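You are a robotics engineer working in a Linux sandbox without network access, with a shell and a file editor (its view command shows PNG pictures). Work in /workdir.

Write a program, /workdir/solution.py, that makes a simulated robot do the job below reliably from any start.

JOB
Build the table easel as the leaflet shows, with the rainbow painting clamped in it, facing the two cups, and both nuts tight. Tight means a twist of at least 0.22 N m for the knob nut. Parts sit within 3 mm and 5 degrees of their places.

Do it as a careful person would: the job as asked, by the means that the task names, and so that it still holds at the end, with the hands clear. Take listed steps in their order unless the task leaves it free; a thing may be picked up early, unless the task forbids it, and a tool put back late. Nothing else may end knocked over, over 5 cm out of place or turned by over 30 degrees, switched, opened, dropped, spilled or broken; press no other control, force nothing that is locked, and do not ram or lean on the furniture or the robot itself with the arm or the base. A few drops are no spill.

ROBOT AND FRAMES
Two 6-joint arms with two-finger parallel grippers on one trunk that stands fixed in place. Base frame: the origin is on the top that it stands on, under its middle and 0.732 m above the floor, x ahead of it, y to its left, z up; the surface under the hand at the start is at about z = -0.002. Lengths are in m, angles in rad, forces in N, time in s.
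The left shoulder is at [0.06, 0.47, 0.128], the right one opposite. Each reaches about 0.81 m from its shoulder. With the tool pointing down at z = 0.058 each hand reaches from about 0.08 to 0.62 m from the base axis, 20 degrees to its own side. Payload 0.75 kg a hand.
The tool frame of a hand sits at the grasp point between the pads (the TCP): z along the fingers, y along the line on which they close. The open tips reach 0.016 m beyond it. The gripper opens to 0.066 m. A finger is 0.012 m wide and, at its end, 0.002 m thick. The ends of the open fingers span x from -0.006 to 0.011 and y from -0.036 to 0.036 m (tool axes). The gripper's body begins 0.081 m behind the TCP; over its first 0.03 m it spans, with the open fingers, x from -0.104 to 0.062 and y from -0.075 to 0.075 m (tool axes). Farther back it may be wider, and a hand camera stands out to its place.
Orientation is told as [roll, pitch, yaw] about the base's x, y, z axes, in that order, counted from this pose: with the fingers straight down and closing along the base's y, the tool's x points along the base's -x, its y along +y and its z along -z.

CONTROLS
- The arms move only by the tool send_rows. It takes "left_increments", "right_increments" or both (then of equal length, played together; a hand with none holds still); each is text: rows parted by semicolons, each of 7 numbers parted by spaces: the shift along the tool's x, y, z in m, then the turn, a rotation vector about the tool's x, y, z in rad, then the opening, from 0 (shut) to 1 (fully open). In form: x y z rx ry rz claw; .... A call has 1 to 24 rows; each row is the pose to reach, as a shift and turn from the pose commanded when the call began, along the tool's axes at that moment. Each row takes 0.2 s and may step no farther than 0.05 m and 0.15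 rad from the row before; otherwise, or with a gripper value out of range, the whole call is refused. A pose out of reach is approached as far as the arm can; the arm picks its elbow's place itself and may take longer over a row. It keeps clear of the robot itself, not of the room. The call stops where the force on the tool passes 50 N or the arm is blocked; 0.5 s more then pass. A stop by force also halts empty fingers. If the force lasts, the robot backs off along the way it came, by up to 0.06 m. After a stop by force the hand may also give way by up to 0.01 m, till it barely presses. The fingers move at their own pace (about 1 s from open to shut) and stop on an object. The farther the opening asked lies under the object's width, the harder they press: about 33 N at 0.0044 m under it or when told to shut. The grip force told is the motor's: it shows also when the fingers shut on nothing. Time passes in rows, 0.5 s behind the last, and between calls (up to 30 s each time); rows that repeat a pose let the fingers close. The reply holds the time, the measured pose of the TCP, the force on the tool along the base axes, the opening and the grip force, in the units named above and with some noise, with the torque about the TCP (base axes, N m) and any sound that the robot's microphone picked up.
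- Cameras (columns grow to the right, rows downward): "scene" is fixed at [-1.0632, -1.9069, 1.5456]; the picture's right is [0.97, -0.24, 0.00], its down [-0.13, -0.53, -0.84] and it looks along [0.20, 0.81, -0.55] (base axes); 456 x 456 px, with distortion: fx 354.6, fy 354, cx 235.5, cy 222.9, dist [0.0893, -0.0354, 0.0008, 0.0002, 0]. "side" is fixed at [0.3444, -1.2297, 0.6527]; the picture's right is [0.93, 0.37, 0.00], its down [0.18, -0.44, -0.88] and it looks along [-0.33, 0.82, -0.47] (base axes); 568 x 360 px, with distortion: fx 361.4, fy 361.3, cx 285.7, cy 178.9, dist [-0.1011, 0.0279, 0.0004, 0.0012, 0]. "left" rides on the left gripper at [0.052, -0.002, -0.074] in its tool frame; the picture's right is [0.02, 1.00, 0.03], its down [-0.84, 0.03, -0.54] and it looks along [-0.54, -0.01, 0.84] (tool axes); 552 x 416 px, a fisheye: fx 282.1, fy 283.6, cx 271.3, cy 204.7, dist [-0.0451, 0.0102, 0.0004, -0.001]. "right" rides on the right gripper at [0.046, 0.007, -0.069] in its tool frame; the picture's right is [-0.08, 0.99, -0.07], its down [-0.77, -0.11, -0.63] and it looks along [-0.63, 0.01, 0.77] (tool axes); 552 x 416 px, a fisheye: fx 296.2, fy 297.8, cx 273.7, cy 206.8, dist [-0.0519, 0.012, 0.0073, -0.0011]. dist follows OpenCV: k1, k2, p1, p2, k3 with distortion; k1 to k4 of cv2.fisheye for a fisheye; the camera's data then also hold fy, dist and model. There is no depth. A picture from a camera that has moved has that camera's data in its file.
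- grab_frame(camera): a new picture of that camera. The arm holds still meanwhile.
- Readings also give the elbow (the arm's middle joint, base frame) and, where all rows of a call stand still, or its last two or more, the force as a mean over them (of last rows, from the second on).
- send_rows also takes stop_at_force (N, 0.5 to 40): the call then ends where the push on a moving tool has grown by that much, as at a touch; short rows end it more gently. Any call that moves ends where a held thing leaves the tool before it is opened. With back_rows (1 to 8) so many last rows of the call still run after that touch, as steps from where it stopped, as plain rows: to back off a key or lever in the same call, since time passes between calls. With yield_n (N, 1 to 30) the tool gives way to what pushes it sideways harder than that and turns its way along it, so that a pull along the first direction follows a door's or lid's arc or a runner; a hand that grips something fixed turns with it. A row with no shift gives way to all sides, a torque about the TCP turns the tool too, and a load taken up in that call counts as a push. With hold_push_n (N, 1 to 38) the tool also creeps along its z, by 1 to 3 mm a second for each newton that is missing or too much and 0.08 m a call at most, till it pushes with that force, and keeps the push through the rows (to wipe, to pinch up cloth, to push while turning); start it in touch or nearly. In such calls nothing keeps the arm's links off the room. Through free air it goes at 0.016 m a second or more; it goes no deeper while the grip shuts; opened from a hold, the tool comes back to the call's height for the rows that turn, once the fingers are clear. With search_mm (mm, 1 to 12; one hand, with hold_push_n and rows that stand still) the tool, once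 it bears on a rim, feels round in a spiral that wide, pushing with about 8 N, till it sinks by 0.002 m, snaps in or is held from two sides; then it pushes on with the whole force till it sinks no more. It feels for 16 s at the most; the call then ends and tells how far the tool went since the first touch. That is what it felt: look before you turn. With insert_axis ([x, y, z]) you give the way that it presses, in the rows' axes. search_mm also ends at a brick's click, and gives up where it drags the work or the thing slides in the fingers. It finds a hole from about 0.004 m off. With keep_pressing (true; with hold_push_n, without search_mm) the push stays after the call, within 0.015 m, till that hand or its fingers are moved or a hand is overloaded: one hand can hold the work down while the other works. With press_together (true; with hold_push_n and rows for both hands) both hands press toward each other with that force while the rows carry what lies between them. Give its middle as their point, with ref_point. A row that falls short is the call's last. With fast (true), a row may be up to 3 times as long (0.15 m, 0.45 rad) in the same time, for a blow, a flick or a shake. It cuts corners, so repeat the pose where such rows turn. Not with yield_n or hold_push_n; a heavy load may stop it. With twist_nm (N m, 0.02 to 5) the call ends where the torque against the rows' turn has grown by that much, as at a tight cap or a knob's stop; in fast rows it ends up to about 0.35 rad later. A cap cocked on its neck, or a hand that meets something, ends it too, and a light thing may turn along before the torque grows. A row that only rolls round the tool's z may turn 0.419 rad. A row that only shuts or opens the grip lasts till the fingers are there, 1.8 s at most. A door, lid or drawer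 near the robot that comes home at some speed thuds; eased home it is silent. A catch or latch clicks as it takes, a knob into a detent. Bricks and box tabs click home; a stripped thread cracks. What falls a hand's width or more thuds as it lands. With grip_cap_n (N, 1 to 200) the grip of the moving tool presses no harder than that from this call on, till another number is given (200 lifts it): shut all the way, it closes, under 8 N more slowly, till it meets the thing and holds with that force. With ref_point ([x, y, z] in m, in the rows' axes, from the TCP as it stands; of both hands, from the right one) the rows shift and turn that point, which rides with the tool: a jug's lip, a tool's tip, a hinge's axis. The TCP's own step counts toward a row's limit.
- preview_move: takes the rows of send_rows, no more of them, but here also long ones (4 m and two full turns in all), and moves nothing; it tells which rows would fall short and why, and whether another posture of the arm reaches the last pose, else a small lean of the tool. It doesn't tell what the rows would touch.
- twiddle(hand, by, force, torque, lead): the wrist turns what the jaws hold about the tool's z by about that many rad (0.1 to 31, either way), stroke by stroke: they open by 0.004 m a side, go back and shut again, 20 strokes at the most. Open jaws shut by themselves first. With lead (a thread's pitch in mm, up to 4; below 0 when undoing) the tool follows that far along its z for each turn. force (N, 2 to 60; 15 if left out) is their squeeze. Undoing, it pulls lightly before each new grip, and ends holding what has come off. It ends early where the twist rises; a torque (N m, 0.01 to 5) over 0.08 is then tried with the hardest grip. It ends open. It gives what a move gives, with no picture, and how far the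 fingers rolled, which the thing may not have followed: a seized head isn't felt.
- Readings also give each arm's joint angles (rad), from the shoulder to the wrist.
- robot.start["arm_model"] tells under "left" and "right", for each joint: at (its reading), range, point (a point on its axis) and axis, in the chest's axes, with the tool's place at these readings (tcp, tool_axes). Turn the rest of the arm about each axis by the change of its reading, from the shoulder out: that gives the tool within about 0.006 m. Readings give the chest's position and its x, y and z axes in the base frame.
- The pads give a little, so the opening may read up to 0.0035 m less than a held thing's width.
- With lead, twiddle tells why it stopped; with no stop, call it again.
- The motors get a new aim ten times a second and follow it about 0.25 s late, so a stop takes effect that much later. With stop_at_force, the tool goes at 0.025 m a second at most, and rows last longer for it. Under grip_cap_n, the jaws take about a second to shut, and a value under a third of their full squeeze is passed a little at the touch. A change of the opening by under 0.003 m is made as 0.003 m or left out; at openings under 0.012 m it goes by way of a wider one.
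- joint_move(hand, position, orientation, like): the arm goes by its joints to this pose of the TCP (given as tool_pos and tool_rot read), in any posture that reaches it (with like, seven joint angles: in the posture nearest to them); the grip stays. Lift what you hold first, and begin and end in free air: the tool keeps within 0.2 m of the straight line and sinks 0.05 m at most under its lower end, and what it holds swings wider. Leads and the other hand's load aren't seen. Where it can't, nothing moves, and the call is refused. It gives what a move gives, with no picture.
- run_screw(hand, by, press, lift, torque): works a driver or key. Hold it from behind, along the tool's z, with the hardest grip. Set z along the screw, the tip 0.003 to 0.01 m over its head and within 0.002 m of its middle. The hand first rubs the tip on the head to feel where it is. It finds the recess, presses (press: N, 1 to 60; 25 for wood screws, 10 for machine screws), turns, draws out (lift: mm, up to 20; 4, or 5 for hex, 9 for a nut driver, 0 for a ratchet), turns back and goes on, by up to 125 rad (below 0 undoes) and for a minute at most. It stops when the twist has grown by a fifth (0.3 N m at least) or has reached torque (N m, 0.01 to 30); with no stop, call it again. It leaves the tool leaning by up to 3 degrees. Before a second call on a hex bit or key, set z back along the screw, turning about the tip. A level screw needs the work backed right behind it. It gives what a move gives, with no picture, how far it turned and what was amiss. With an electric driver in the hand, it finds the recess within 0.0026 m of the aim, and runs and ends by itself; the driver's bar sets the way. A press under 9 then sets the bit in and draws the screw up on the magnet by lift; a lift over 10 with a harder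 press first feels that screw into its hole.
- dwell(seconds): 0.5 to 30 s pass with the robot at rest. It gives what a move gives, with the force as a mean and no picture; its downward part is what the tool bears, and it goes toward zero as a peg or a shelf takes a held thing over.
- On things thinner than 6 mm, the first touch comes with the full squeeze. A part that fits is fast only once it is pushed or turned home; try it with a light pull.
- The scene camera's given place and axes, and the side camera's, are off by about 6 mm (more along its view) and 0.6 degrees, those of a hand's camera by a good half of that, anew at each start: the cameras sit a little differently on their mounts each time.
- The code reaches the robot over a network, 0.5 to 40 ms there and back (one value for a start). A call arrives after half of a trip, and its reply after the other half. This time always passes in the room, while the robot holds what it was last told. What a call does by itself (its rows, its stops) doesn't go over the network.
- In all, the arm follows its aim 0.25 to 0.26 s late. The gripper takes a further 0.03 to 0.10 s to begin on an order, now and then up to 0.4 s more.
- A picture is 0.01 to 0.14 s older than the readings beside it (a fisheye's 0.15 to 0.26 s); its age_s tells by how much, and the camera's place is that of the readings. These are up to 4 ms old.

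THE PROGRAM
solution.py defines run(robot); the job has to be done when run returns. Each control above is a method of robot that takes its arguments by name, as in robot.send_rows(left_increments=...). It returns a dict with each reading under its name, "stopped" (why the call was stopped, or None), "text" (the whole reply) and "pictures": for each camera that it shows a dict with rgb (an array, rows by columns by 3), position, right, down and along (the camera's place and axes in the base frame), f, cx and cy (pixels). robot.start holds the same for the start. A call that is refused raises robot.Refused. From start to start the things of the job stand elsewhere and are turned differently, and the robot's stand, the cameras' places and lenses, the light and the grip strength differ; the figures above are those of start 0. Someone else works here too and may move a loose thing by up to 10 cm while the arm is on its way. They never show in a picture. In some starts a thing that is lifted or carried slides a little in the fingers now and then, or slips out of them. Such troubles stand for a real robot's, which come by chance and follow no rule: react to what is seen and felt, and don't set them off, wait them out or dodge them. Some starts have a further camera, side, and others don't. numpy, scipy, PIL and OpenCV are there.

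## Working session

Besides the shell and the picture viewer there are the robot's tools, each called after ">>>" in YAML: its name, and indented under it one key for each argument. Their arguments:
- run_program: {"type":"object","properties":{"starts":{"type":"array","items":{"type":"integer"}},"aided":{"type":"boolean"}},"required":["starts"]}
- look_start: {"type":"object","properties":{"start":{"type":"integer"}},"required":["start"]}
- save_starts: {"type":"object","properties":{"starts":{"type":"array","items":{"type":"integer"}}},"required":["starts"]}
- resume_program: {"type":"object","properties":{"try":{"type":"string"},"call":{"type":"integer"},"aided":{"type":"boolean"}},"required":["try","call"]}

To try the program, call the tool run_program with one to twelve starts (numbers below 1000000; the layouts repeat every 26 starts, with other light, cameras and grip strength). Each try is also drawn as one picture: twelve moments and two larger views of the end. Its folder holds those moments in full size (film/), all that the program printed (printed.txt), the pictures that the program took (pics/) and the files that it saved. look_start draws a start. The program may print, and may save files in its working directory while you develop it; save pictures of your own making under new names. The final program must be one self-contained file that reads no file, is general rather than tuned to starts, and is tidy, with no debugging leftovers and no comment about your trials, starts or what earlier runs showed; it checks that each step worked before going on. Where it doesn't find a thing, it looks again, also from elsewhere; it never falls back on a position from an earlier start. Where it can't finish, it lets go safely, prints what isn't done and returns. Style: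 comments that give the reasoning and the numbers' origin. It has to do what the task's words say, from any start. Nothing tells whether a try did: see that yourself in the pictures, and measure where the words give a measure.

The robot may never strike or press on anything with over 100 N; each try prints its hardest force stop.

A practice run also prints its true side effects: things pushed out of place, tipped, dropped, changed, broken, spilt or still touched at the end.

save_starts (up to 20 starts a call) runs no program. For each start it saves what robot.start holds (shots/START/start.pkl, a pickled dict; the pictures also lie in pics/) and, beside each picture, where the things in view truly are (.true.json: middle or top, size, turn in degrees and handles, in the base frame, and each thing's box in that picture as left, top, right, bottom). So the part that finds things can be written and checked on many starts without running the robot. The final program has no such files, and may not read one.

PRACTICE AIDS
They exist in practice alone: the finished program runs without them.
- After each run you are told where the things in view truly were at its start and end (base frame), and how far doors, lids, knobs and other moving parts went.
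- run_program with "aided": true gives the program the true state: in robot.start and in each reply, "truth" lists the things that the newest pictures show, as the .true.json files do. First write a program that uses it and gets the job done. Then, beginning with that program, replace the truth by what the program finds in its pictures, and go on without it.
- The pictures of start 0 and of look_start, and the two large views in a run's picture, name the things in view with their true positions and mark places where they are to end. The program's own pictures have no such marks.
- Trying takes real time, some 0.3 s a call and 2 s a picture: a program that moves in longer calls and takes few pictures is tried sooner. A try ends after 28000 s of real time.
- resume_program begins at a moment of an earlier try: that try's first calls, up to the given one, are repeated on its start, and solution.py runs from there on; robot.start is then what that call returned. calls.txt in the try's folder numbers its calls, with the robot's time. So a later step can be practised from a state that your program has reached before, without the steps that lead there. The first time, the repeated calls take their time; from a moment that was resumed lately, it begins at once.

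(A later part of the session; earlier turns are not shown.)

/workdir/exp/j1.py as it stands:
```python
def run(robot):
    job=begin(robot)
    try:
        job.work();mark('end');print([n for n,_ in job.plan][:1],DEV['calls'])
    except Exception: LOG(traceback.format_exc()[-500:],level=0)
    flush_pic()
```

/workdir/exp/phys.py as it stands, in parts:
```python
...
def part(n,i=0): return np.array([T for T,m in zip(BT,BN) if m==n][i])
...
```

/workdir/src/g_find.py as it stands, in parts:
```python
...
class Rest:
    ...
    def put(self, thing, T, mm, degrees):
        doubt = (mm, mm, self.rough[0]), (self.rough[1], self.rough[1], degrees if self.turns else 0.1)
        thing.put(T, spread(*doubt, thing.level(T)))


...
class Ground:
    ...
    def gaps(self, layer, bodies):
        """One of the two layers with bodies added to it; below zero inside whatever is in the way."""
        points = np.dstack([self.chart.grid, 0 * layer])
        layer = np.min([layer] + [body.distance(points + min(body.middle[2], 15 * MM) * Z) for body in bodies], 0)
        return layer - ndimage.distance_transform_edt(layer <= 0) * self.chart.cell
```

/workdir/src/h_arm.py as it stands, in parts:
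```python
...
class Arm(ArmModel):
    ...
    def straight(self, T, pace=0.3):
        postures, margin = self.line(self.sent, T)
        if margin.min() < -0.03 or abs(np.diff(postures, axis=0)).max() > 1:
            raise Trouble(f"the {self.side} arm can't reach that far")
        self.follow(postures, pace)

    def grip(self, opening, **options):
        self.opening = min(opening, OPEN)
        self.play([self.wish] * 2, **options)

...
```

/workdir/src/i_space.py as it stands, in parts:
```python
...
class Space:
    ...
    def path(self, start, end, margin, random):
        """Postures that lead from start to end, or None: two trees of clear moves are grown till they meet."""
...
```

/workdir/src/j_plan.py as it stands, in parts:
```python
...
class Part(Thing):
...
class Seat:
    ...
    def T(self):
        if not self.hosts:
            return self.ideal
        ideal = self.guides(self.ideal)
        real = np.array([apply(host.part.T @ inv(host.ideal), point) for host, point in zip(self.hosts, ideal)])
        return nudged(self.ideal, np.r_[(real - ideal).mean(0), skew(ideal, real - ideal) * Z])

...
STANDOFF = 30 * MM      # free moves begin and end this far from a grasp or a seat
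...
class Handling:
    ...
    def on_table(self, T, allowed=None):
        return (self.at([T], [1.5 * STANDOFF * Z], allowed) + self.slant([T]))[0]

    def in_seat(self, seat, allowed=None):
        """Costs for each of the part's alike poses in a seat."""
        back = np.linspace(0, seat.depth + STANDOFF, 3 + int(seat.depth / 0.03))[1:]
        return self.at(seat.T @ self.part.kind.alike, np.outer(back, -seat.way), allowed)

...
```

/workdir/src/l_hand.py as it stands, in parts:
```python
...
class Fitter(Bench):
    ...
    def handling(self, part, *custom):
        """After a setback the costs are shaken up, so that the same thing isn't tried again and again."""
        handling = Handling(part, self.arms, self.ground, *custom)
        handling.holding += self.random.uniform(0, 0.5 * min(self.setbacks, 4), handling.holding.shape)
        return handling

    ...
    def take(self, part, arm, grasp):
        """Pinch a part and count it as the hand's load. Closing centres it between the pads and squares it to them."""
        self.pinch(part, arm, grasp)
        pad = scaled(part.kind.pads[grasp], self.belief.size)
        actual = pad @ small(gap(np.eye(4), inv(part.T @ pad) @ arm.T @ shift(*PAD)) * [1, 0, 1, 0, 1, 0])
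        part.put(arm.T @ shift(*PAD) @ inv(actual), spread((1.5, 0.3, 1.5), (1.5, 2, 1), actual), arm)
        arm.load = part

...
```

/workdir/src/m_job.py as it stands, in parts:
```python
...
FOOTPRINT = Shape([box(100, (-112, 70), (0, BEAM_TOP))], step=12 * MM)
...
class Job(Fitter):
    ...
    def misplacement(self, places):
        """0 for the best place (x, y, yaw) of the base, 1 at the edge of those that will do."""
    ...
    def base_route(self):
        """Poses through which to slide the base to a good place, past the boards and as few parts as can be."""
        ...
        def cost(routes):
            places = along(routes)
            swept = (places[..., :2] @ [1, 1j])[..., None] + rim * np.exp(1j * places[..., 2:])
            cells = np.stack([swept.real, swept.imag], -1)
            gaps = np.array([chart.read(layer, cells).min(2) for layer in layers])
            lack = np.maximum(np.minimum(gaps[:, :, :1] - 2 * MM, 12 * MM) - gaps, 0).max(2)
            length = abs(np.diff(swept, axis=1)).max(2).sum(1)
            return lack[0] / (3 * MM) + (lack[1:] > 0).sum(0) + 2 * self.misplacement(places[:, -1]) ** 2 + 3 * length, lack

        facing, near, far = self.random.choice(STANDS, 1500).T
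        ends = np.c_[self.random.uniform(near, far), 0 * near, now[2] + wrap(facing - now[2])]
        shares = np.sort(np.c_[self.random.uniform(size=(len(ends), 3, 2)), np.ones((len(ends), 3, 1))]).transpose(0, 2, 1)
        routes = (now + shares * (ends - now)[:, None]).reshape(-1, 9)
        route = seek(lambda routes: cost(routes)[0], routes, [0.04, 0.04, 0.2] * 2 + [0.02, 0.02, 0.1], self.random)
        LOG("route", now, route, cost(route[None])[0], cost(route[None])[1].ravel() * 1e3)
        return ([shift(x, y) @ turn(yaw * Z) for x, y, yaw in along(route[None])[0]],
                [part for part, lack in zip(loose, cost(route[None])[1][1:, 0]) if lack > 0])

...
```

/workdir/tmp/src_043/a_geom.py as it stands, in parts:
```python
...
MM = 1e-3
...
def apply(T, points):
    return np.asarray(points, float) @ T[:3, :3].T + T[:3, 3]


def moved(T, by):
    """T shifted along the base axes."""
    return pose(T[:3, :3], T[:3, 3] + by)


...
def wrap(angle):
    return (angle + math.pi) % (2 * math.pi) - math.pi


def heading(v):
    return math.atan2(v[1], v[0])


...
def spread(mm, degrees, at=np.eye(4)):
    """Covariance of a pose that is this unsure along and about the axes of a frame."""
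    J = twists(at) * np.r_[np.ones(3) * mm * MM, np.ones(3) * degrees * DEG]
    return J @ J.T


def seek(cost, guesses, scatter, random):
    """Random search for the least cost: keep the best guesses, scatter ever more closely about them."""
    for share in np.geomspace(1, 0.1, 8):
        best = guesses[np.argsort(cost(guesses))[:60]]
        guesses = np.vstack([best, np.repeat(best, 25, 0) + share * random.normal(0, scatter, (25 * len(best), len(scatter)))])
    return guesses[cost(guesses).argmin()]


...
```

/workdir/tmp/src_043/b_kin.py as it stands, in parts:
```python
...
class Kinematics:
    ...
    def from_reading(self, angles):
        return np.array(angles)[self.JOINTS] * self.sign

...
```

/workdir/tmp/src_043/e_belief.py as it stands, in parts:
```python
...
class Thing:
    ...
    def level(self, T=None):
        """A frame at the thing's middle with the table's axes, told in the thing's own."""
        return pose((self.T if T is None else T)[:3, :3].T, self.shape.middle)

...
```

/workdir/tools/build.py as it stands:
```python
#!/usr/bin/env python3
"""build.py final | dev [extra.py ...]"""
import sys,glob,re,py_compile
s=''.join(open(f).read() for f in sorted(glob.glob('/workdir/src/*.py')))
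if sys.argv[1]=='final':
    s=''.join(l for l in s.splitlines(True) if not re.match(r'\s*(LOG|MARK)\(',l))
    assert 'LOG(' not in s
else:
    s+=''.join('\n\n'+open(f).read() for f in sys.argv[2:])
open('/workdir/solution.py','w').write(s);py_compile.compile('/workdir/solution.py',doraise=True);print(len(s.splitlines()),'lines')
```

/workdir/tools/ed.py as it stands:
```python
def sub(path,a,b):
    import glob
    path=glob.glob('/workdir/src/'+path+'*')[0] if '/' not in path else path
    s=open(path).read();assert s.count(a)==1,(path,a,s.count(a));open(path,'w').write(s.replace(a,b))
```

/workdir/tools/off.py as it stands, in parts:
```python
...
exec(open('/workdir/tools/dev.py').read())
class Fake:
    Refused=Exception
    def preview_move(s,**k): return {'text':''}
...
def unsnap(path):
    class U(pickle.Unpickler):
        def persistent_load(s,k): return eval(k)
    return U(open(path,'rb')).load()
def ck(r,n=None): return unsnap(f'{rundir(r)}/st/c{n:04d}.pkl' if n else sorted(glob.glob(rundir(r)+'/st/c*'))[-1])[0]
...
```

```bash
cd /workdir && tools/py tools/why_grasp.py 044_start10 78 upright 2>&1 | tail -40; tools/py tools/off.py 044_start10 30,33,36,44 "f=1.3,cols=2"
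```

```text
Traceback (most recent call last):
  File "/workdir/tools/why_grasp.py", line 19, in <module>
    job=ck(sys.argv[1],int(sys.argv[2]));job.setbacks=0
  File "/workdir/tools/off.py", line 13, in ck
    def ck(r,n=None): return unsnap(f'{rundir(r)}/st/c{n:04d}.pkl' if n else sorted(glob.glob(rundir(r)+'/st/c*'))[-1])[0]
                             ~~~~~~^^^^^^^^^^^^^^^^^^^^^^^^^^^^^^^^^^^^^^^^^^^^^^^^^^^^^^^^^^^^^^^^^^^^^^^^^^^^^^^^^^^^
  File "/workdir/tools/off.py", line 12, in unsnap
    return U(open(path,'rb')).load()
           ~~~~~~~~~~~~~~~~~~~~~~~^^
AttributeError: 'Job' object has no attribute 'only'Traceback (most recent call last):
  File "/workdir/tools/off.py", line 27, in <module>
    a=sys.argv;show(a[1],eval('list(%s)'%a[2]) if 'range' in a[2] else [int(x) for x in a[2].split(',')],**eval('dict(%s)'%(a[3] if len(a)>3 else '')))
               ~~~~^^^^^^^^^^^^^^^^^^^^^^^^^^^^^^^^^^^^^^^^^^^^^^^^^^^^^^^^^^^^^^^^^^^^^^^^^^^^^^^^^^^^^^^^^^^^^^^^^^^^^^^^^^^^^^^^^^^^^^^^^^^^^^^^^^^^
  File "/workdir/tools/off.py", line 21, in show
    p,job,tr=pic(r,n)
             ~~~^^^^^
  File "/workdir/tools/off.py", line 15, in pic
    p,job,tr=unsnap(f'{rundir(r)}/st/p{n:03d}.pkl');p.rgb=p.rgb.astype(np.float32)
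             ~~~~~~^^^^^^^^^^^^^^^^^^^^^^^^^^^^^^^^
  File "/workdir/tools/off.py", line 12, in unsnap
    return U(open(path,'rb')).load()
           ~~~~~~~~~~~~~~~~~~~~~~~^^
AttributeError: 'Job' object has no attribute 'only'
```

View /workdir/tmp/a.png

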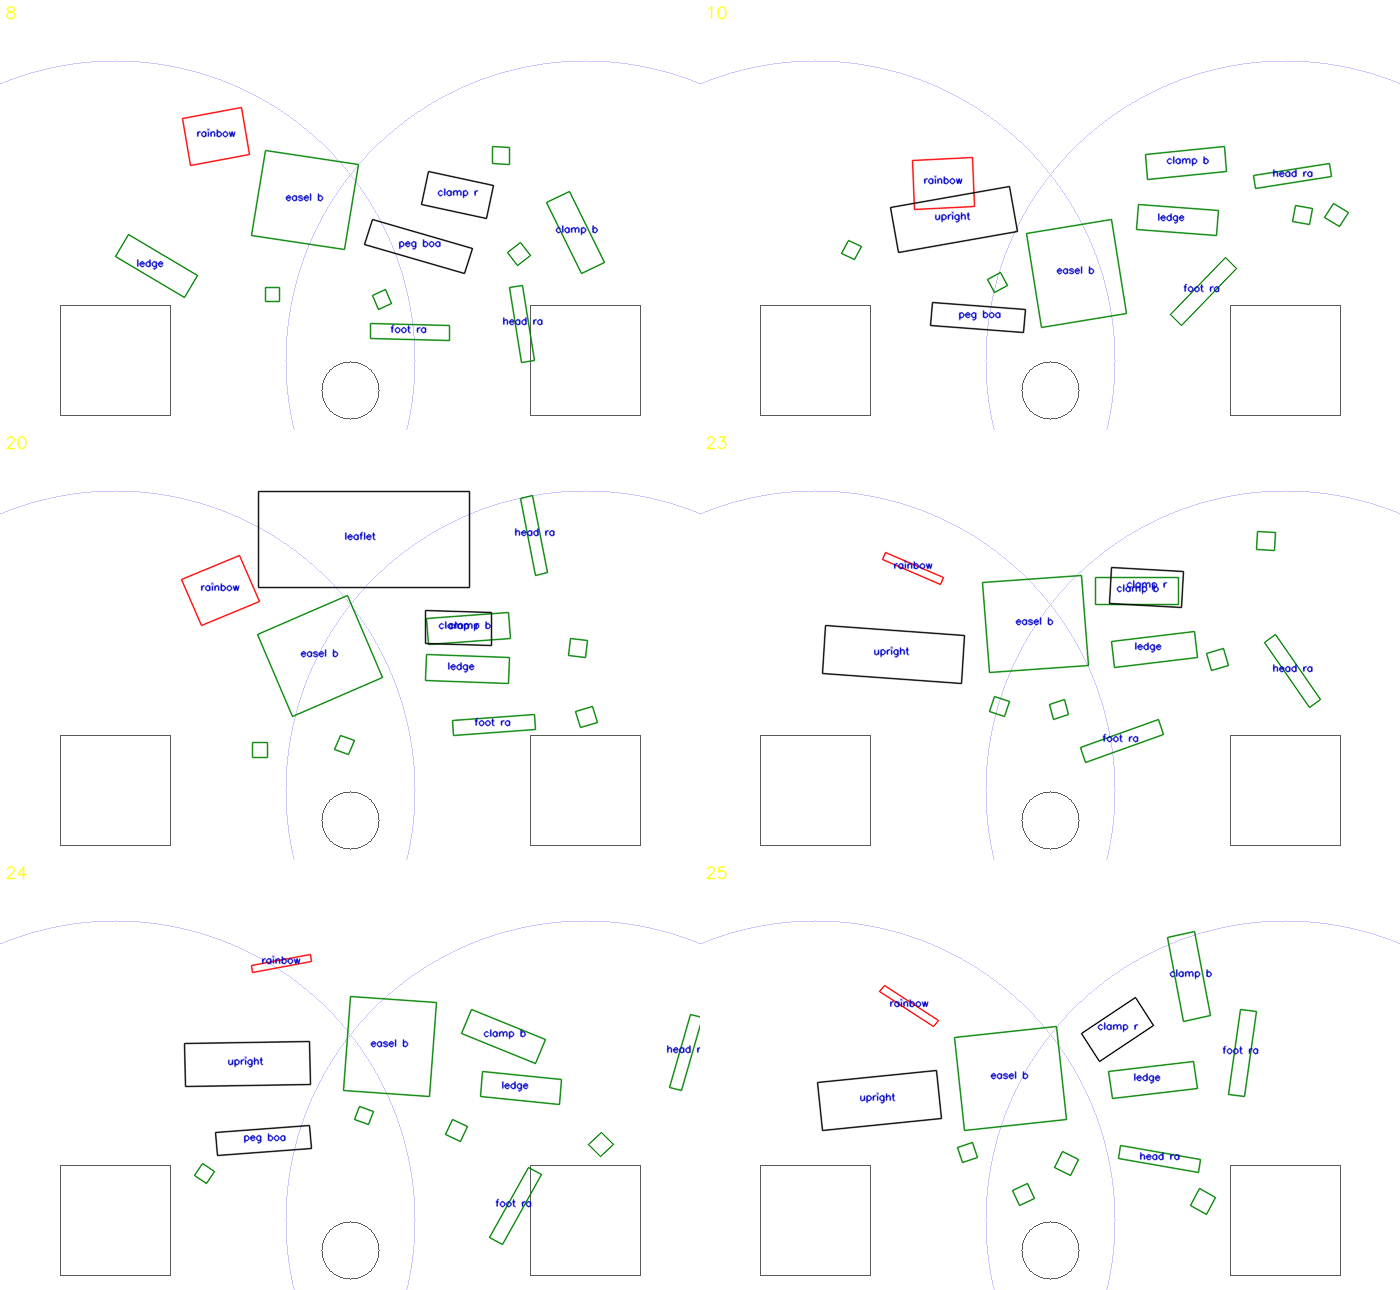

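```bash
cd /workdir && sed -i "s/^class Fake:/Job.only=lambda *a:0\nclass Fake:/" tools/off.py && tools/py tools/why_grasp.py 044_start10 78 upright 2>&1 | grep -vE " z \[.*(-0\.[0-7]|[^-]0\.)[0-9 ]*\] xz" | tail -40; tools/py tools/off.py 044_start10 30,33,36,44 "f=1.1,cols=2" && echo ok
```

```text
0 19 [  0.   0. 100.] z [ 0.03 -0.26 -0.97] xz 0.3 m 0.29 room 149 UPRIGHT 0 6
0 20 [  0.   0. 100.] z [ 0.03 -0.5  -0.87] xz 0.5 m 0.24 room 134 UPRIGHT 0 6
0 40 [  0.   0. 100.] z [ 0.    0.5  -0.87] xz 0.5 m 0.63 room 199 UPRIGHT -4 20
0 41 [  0.   0. 100.] z [ 0.01  0.26 -0.97] xz 0.3 m 0.52 room 185 UPRIGHT -1 20
0 42 [  0.   0. 100.] z [ 0.02  0.   -1.  ] xz 0.0 m 0.39 room 170 UPRIGHT 2 20
0 43 [  0.   0. 100.] z [ 0.03 -0.26 -0.97] xz -0.3 m 0.29 room 154 UPRIGHT 1 21
0 44 [  0.   0. 100.] z [ 0.03 -0.5  -0.87] xz -0.5 m 0.24 room 139 UPRIGHT 0 21
0 116 [  0.   0. 115.] z [ 0.    0.5  -0.87] xz -0.5 m 0.44 room 205 UPRIGHT -3 7
0 117 [  0.   0. 115.] z [ 0.01  0.26 -0.97] xz -0.3 m 0.52 room 190 UPRIGHT 0 7
0 118 [  0.   0. 115.] z [ 0.02  0.   -1.  ] xz -0.0 m 0.40 room 174 UPRIGHT 1 5
0 119 [  0.   0. 115.] z [ 0.03 -0.26 -0.97] xz 0.3 m 0.29 room 158 UPRIGHT -1 6
0 120 [  0.   0. 115.] z [ 0.03 -0.5  -0.87] xz 0.5 m 0.24 room 143 UPRIGHT -2 6
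0 140 [  0.   0. 115.] z [ 0.    0.5  -0.87] xz 0.5 m 0.60 room 209 UPRIGHT -5 20
0 141 [  0.   0. 115.] z [ 0.01  0.26 -0.97] xz 0.3 m 0.53 room 195 UPRIGHT -2 20
0 142 [  0.   0. 115.] z [ 0.02  0.   -1.  ] xz 0.0 m 0.40 room 179 UPRIGHT 1 18
0 143 [  0.   0. 115.] z [ 0.03 -0.26 -0.97] xz -0.3 m 0.29 room 163 UPRIGHT 0 21
0 144 [  0.   0. 115.] z [ 0.03 -0.5  -0.87] xz -0.5 m 0.24 room 148 UPRIGHT -2 21
0 216 [  0.   0. 135.] z [ 0.    0.5  -0.87] xz -0.5 m 0.43 room 219 UPRIGHT -3 7
0 217 [  0.   0. 135.] z [ 0.01  0.26 -0.97] xz -0.3 m 0.51 room 204 UPRIGHT -1 5
0 218 [  0.   0. 135.] z [ 0.02  0.   -1.  ] xz -0.0 m 0.41 room 187 UPRIGHT -1 5
0 219 [  0.   0. 135.] z [ 0.03 -0.26 -0.97] xz 0.3 m 0.29 room 170 UPRIGHT -2 6
0 220 [  0.   0. 135.] z [ 0.03 -0.5  -0.87] xz 0.5 m 0.23 room 155 UPRIGHT -4 6
0 240 [  0.   0. 135.] z [ 0.    0.5  -0.87] xz 0.5 m 0.56 room 224 UPRIGHT -6 20
0 241 [  0.   0. 135.] z [ 0.01  0.26 -0.97] xz 0.3 m 0.55 room 209 UPRIGHT -2 20
0 242 [  0.   0. 135.] z [ 0.02  0.   -1.  ] xz 0.0 m 0.41 room 193 UPRIGHT -1 18
0 243 [  0.   0. 135.] z [ 0.03 -0.26 -0.97] xz -0.3 m 0.29 room 176 UPRIGHT -1 18
0 244 [  0.   0. 135.] z [ 0.03 -0.5  -0.87] xz -0.5 m 0.23 room 160 UPRIGHT -3 21
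0 316 [  0.   0. 160.] z [ 0.    0.5  -0.87] xz -0.5 m 0.42 room 237 UPRIGHT -3 7
0 317 [  0.   0. 160.] z [ 0.01  0.26 -0.97] xz -0.3 m 0.48 room 221 UPRIGHT -3 5
0 318 [  0.   0. 160.] z [ 0.02  0.   -1.  ] xz -0.0 m 0.42 room 204 UPRIGHT -3 5
0 319 [  0.   0. 160.] z [ 0.03 -0.26 -0.97] xz 0.3 m 0.30 room 187 UPRIGHT -3 5
0 320 [  0.   0. 160.] z [ 0.03 -0.5  -0.87] xz 0.5 m 0.22 room 171 UPRIGHT -6 6
0 340 [  0.   0. 160.] z [ 0.    0.5  -0.87] xz 0.5 m 0.51 room 242 UPRIGHT -6 20
0 341 [  0.   0. 160.] z [ 0.01  0.26 -0.97] xz 0.3 m 0.57 room 227 UPRIGHT -3 18
0 342 [  0.   0. 160.] z [ 0.02  0.   -1.  ] xz 0.0 m 0.43 room 210 UPRIGHT -3 18
0 343 [  0.   0. 160.] z [ 0.03 -0.26 -0.97] xz -0.3 m 0.30 room 193 UPRIGHT -3 18
0 344 [  0.   0. 160.] z [ 0.03 -0.5  -0.87] xz -0.5 m 0.22 room 176 UPRIGHT -3 21
1 316 [  0.   0. 160.] z [ 0.    0.5  -0.87] xz -0.5 m -0.05 room 444 UPRIGHT -5 5
1 340 [  0.   0. 160.] z [ 0.    0.5  -0.87] xz 0.5 m 0.06 room 437 UPRIGHT -6 20
[(array([ 0.52, -0.14,  0.  ]), -1.4878863025244602, np.float64(1.0732796388282528)), (array([ 0.58, -0.92,  0.  ]), -1.5028691828696885, np.float64(1.0930638636851973))]
ok
```

View /workdir/tmp/a.png

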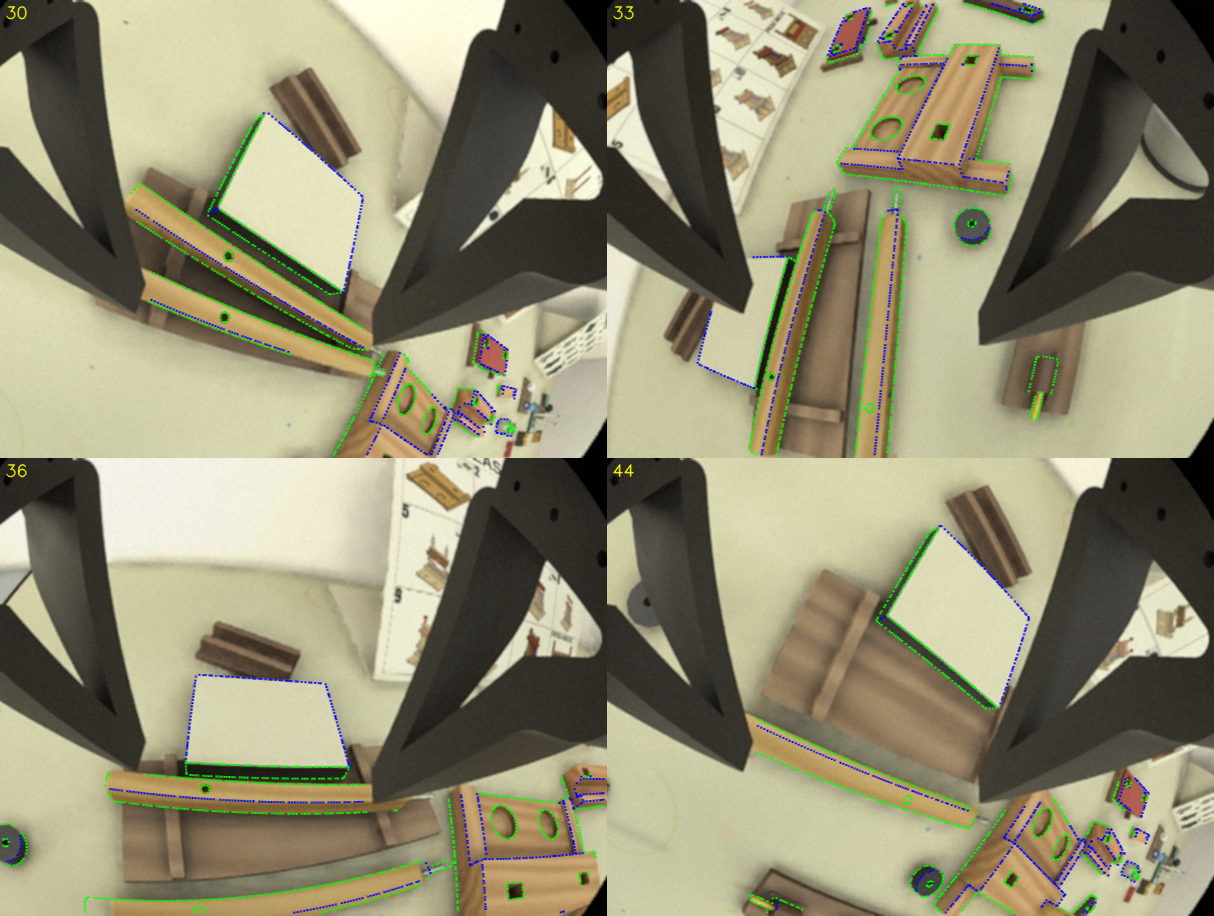

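```bash
cd /workdir && cat > tmp/e.py <<'EOF'
from ed import sub
sub('j_','''         [(2 * side + z * Z, closing, width, side, abs(z - 115) / 50)
          for z in (100, 115, 135, 160) for''','''         [(2 * side + z * Z, closing, width, side, (z - 115) ** 2 / 2000)
          for z in (60, 100, 115, 135, 160, 190) for''')
sub('l_','''        self.take(handling.part, arm, grasp)
        arm.straight(moved(arm.T, 1.5 * STANDOFF * Z))''','''        try:
            self.take(handling.part, arm, grasp)
        except Trouble:
            handling.part.tumbled = True      # it may lie otherwise than it seemed
            raise
        arm.straight(moved(arm.T, 1.5 * STANDOFF * Z))''')
sub('l_','''        part.put(moved(part.T, by), spread((6, 6, 2), (2, 2, 10), part.level()))
''','''        part.put(moved(part.T, by), spread(6, 10))
        part.tumbled = True
''')
sub('h_','''            arm.q, arm.width = arm.kin.from_reading(reply[arm.side + "_joint angles"]), reply[arm.side + "_width"]
''','''            arm.q = arm.kin.from_reading(reply[arm.side + "_joint angles"])
            arm.width, arm.squeeze = reply[arm.side + "_width"], reply[arm.side + "_grasp_force"]
''')
sub('h_','''        self.lead = np.zeros(6)
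''','''        self.lead, self.squeeze = np.zeros(6), 0.0
''')
sub('l_','''        arm.grip(arm.width - 7 * MM, grip_cap_n=12)
''','''        while arm.squeeze < 8 and arm.width > 45 * MM:
            arm.grip(arm.opening - 7 * MM, grip_cap_n=12)
''')
sub('m_','''            return lack[0] / (3 * MM) + (lack[1:] > 0).sum(0) + 2 * self.misplacement(places[:, -1]) ** 2 + 3 * length, lack
''','''            off = self.misplacement(places[:, -1])
            return lack[0] / (3 * MM) + (lack[1:] > 0).sum(0) + 2 * off ** 2 + off ** 6 + 3 * length, lack
''')
sub('m_','''        now = np.r_[base.T[:2, 3], heading(base.T[:3, 0])]
''','''        now = place_of(self.base.T)
''')
sub('m_','''        chart, size, base = self.ground.chart, self.belief.size, self.base
''','''        chart, size = self.ground.chart, self.belief.size
''')
sub('m_','''            if self.misplacement(np.r_[self.base.T[:2, 3], heading(self.base.T[:3, 0])]) < 1.2:
                return
            route, in_the_way = self.base_route()
''','''            off = self.misplacement(place_of(self.base.T))
            if off < 1.1:
                return
            route, in_the_way = self.base_route()
            if off < min(self.misplacement(place_of(route[-1])) + 0.25, 1.6):
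                return      # the boards leave no better place
''')
sub('m_','''

class Job(Fitter):
''','''

def place_of(T):
    return np.r_[T[:2, 3], heading(T[:3, 0])]


class Job(Fitter):
''')
EOF
tools/py tmp/e.py && cat > tmp/t.py <<'EOF'
from off import *
for r,c in(('044_start8',62),('044_start8',316),('044_start10',60),('044_start36',60)):
    job=ck(r,c)
    for i in range(3):
        route,w=job.base_route();print(r,place_of(route[-1]).round(3),job.misplacement(place_of(route[-1])).round(2),[p.name for p in w])
job=ck('044_start10',78)
for p in job.parts:
    if p.name=='upright':
        h=job.handling(p);c=h.on_table(p.T)+h.holding;f=h.in_seat(job.seats[0]).min(0);print(c.min(),(c+f).min())
EOF
time tools/py tmp/t.py | grep -v ^route; grep -n "level(" src/*.py
```

```text
044_start8 [ 0.26  0.02 -1.53] 0.41 ['nut']
044_start8 [ 0.23  0.02 -1.73] 0.98 ['foot rail', 'nut', 'nut']
044_start8 [ 0.26  0.02 -1.51] 0.4 ['nut']
044_start8 [ 0.23  0.01 -1.77] 0.94 ['foot rail', 'nut']
044_start8 [ 0.23  0.01 -1.75] 0.95 ['foot rail', 'nut']
044_start8 [ 0.23  0.01 -1.78] 0.95 ['foot rail', 'nut']
044_start10 [ 0.23 -0.03  1.4 ] 0.83 []
044_start10 [ 0.23 -0.03  1.44] 0.79 []
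044_start10 [ 0.23 -0.03  1.43] 0.79 []
044_start36 [ 0.23 -0.03  1.41] 0.74 []
044_start36 [ 0.23 -0.03  1.4 ] 0.75 []
044_start36 [ 0.23 -0.04  1.45] 0.8 []
0.9801744140234254 inf
0.7965692647546335 1.1503475014355196
src/e_belief.py:115:    def level(self, T=None):
src/e_belief.py:122:            doubt = spread((mm, mm, 0), (0, 0, degrees), self.level())
src/e_belief.py:126:            doubt = spread(mm / 2, degrees / 2, self.level())
src/g_find.py:37:        thing.put(T, spread(*doubt, thing.level(T)))
real	1m9.696s
user	1m4.102s
sys	0m4.734s
```

```bash
cd /workdir && sed -n '/^class Ground/,$p' src/g_find.py; cat > tmp/t.py <<'EOF'
from off import *
job=ck('044_start8',62);g=job.ground
G=g.gaps(g.clutter,job.belief.fixed)
im=cv2.cvtColor(np.clip(128+G*4000,0,255).astype(np.uint8),cv2.COLOR_GRAY2RGB);im[G<=0]//=np.uint8([1,3,3]);f=5
im=cv2.resize(im,None,fx=f,fy=f,interpolation=0)
lo=g.chart.grid[0,0];st=g.chart.grid[1,1]-lo;print(lo,st,g.chart.grid[1,0]-lo,G.shape,G.min())
route,w=job.base_route()
for T in route[::4]+[route[-1]]:
    P=apply(T,FOOTPRINT.points[FOOTPRINT.points[:,2]==0]*job.belief.size)[:,:2]
    for p in (P-lo)/st*f+f/2: cv2.circle(im,(int(p[1]),int(p[0])),1,(0,0,255),-1)
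cv2.imwrite('/workdir/tmp/a.png',im[::-1,::-1,::-1][:,500:-500])
EOF
tools/py tmp/t.py
```

```text
class Ground:
    """Where the table is bare, leaving the kit's parts aside: not under a board, a stand or a neighbour's things.

    room holds the distance to the next spot that isn't known to be bare, clutter to one that is known not to be.
    """

    def __init__(self):
        self.chart = Chart([], *BENCH, 5 * MM)
        self.votes = np.zeros(self.chart.grid.shape[:2])
        self.room = self.clutter = self.votes + 1

    def update(self, pictures, bodies):
        self.chart.pictures = pictures
        points = np.dstack([self.chart.grid, 0 * self.votes])
        for picture, pixels, shown, far in self.chart.views(0):
            light, rg, gb = [tone[picture.cell(pixels[shown])] for tone in picture.tones]
            bare = (light > -0.45) & (abs(rg) < 0.13) & (abs(rg + gb) < 0.17)
            open_view = cast(bodies, picture.eye, unit(points[shown] - picture.eye))[4] < 0
            # A board hides some bare table from each side, so one sight of the table outweighs two of a board.
            self.votes[shown] += open_view * np.where(bare, 2.5, -1) / far ** 2
        bare = self.votes > 0
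        for body in bodies:
            if body.shape is not LEAFLET and abs(body.world(body.shape.corners)[:, 2].min()) < 2 * MM:
                bare |= (body.distance(points + 2 * MM * Z) < np.where(self.votes == 0, 25 * MM, 4 * MM))
        speck = np.ones((3, 3))
        taken = ndimage.binary_closing(ndimage.binary_opening(~bare, speck), speck, 2)
        self.room = ndimage.distance_transform_edt(~taken) * self.chart.cell
        self.clutter = ndimage.distance_transform_edt(~(taken & (self.votes < 0))) * self.chart.cell

    def gaps(self, layer, bodies):
        """One of the two layers with bodies added to it; below zero inside whatever is in the way."""
        points = np.dstack([self.chart.grid, 0 * layer])
        layer = np.min([layer] + [body.distance(points + min(body.middle[2], 15 * MM) * Z) for body in bodies], 0)
        return layer - ndimage.distance_transform_edt(layer <= 0) * self.chart.cell
[-0.05 -0.75] [0. 0.] [0. 0.] (162, 294) -0.1169803902718557
```

View /workdir/tmp/a.png

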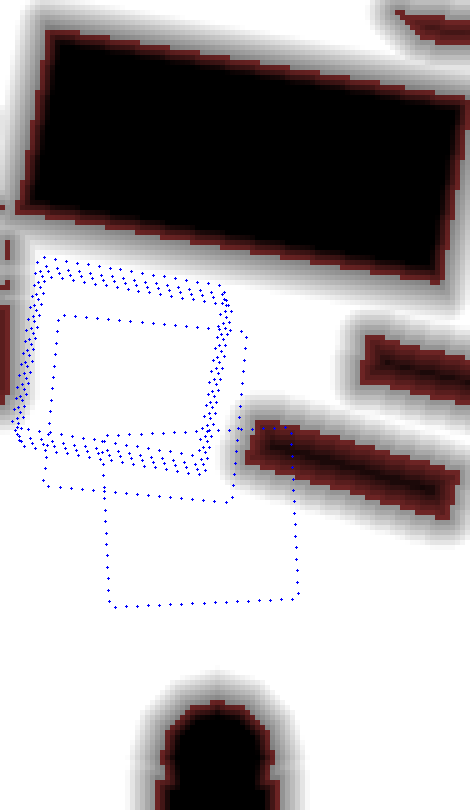

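```bash
cd /workdir && cat > tmp/e.py <<'EOF'
from ed import sub
sub('m_','return lack[0] / (3 * MM) +','return lack[0] / MM +')
sub('m_','''        ends = np.c_[self.random.uniform(near, far), 0 * near, now[2] + wrap(facing - now[2])]
''','''        ends = np.c_[self.random.uniform(near, far), 0 * near, now[2] + wrap(facing - now[2])]
        ends += self.random.normal(0, [0.005, 0.03, 0.2], ends.shape)
''')
sub('m_','''        routes = (now + shares * (ends - now)[:, None]).reshape(-1, 9)
        route = seek(lambda routes: cost(routes)[0], routes, [0.04, 0.04, 0.2] * 2 + [0.02, 0.02, 0.1], self.random)
''','''        routes = (now + shares * (ends - now)[:, None]).reshape(-1, 9)
        route = seek(lambda routes: cost(routes)[0], routes, [0.04, 0.04, 0.2] * 2 + [0.015, 0.015, 0.1], self.random)
''')
sub('m_','STANDS, 1500)','STANDS, 3000)')
sub('a_','np.geomspace(1, 0.1, 8)','np.geomspace(1, 0.07, 12)')
EOF
tools/py tmp/e.py && cat > tmp/t.py <<'EOF'
from off import *
Part.tumbled=False
import re
for r in ['044_start8']*3+sorted(os.path.basename(d) for d in glob.glob('/workdir/runs/04[234]*')+glob.glob('/workdir/runs/038*')):
    c=int(sorted(glob.glob(f'/workdir/runs/{r}/st/c*'))[1][-8:-4])
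    try: job=unsnap(f'/workdir/runs/{r}/st/c{c:04d}.pkl')[0]
    except Exception as e: print(r,e);continue
    job.random=np.random.default_rng()
    route,w=job.base_route();print(r,place_of(route[-1]).round(3),job.misplacement(place_of(route[-1])).round(2),[p.name for p in w])
EOF
time tools/py tmp/t.py | sed -E 's/^route.*\] (\[[0-9.]+\] \[ ?[0-9.]+).*/\1/' | paste - -
```

```text
044_start8 [ 0.22  0.02 -1.8 ] 1.18 ['foot rail', 'nut', 'nut']	044_start8 [ 0.22  0.02 -1.8 ] 1.18 ['foot rail', 'nut', 'nut']
044_start8 [ 0.22  0.02 -1.79] 1.18 ['foot rail', 'nut', 'nut']	038_start0 [0.22 0.   1.62] 0.17 ['foot rail']
038_start1 [0.23 0.02 1.64] 0.53 []	038_start2 [ 0.26 -0.01 -1.49] 0.29 ['nut', 'cup']
038_start3 [0.23 0.   1.56] 0.04 []	038_start4 [ 0.26  0.01 -1.57] 0.2 ['nut']
038_start5 [ 0.26  0.01 -1.55] 0.17 []	042_start11 [ 0.25 -0.02 -1.58] 0.44 ['clamp bar']
042_start12 [ 0.26  0.01 -1.55] 0.12 ['head rail', 'nut', 'nut']	042_start13 [ 0.26  0.   -1.56] 0.06 ['clamp bar', 'cup']
042_start14 [ 0.26 -0.01 -1.57] 0.17 ['head rail']	042_start6 [ 0.25  0.01 -1.64] 0.44 ['nut']
042_start7 [ 0.26  0.   -1.58] 0.05 ['clamp bar']	042_start9 [0.23 0.   1.58] 0.04 []
043_start15 [ 0.26 -0.   -1.56] 0.04 []	043_start16 [ 0.26 -0.01 -1.44] 0.48 ['ledge', 'nut']
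043_start17 [ 0.26  0.   -1.56] 0.04 ['nut', 'cup']	043_start18 [ 0.25  0.   -1.56] 0.08 ['head rail', 'cup']
043_start19 [ 0.26  0.   -1.56] 0.04 ['nut', 'nut', 'cup']	043_start21 [0.23 0.01 1.55] 0.26 ['nut']
043_start22 [ 0.25  0.01 -1.59] 0.34 ['nut']	044_start10 [ 0.23 -0.03  1.41] 0.82 []
044_start12 [ 0.26  0.01 -1.55] 0.21 ['head rail', 'nut', 'nut']	044_start17 [ 0.26  0.   -1.56] 0.05 ['nut', 'cup']
044_start20 [ 0.26  0.   -1.56] 0.04 ['nut']	044_start36 [ 0.23 -0.03  1.4 ] 0.74 []
044_start8 [ 0.22  0.02 -1.8 ] 1.18 ['foot rail', 'nut', 'nut']	
real	4m12.635s
user	3m51.132s
sys	0m21.256s
```

```bash
cd /workdir && python3 tools/build.py dev tools/hooks.py exp/j1.py && df -h /workdir | tail -1 && free -g | head -2 && du -sh runs
```

```text
2665 lines
/dev/vda        252G  9.6G   72G  12% /
               total        used        free      shared  buff/cache   available
Mem:               3           0           3           0           0           3
7.9G	runs
```

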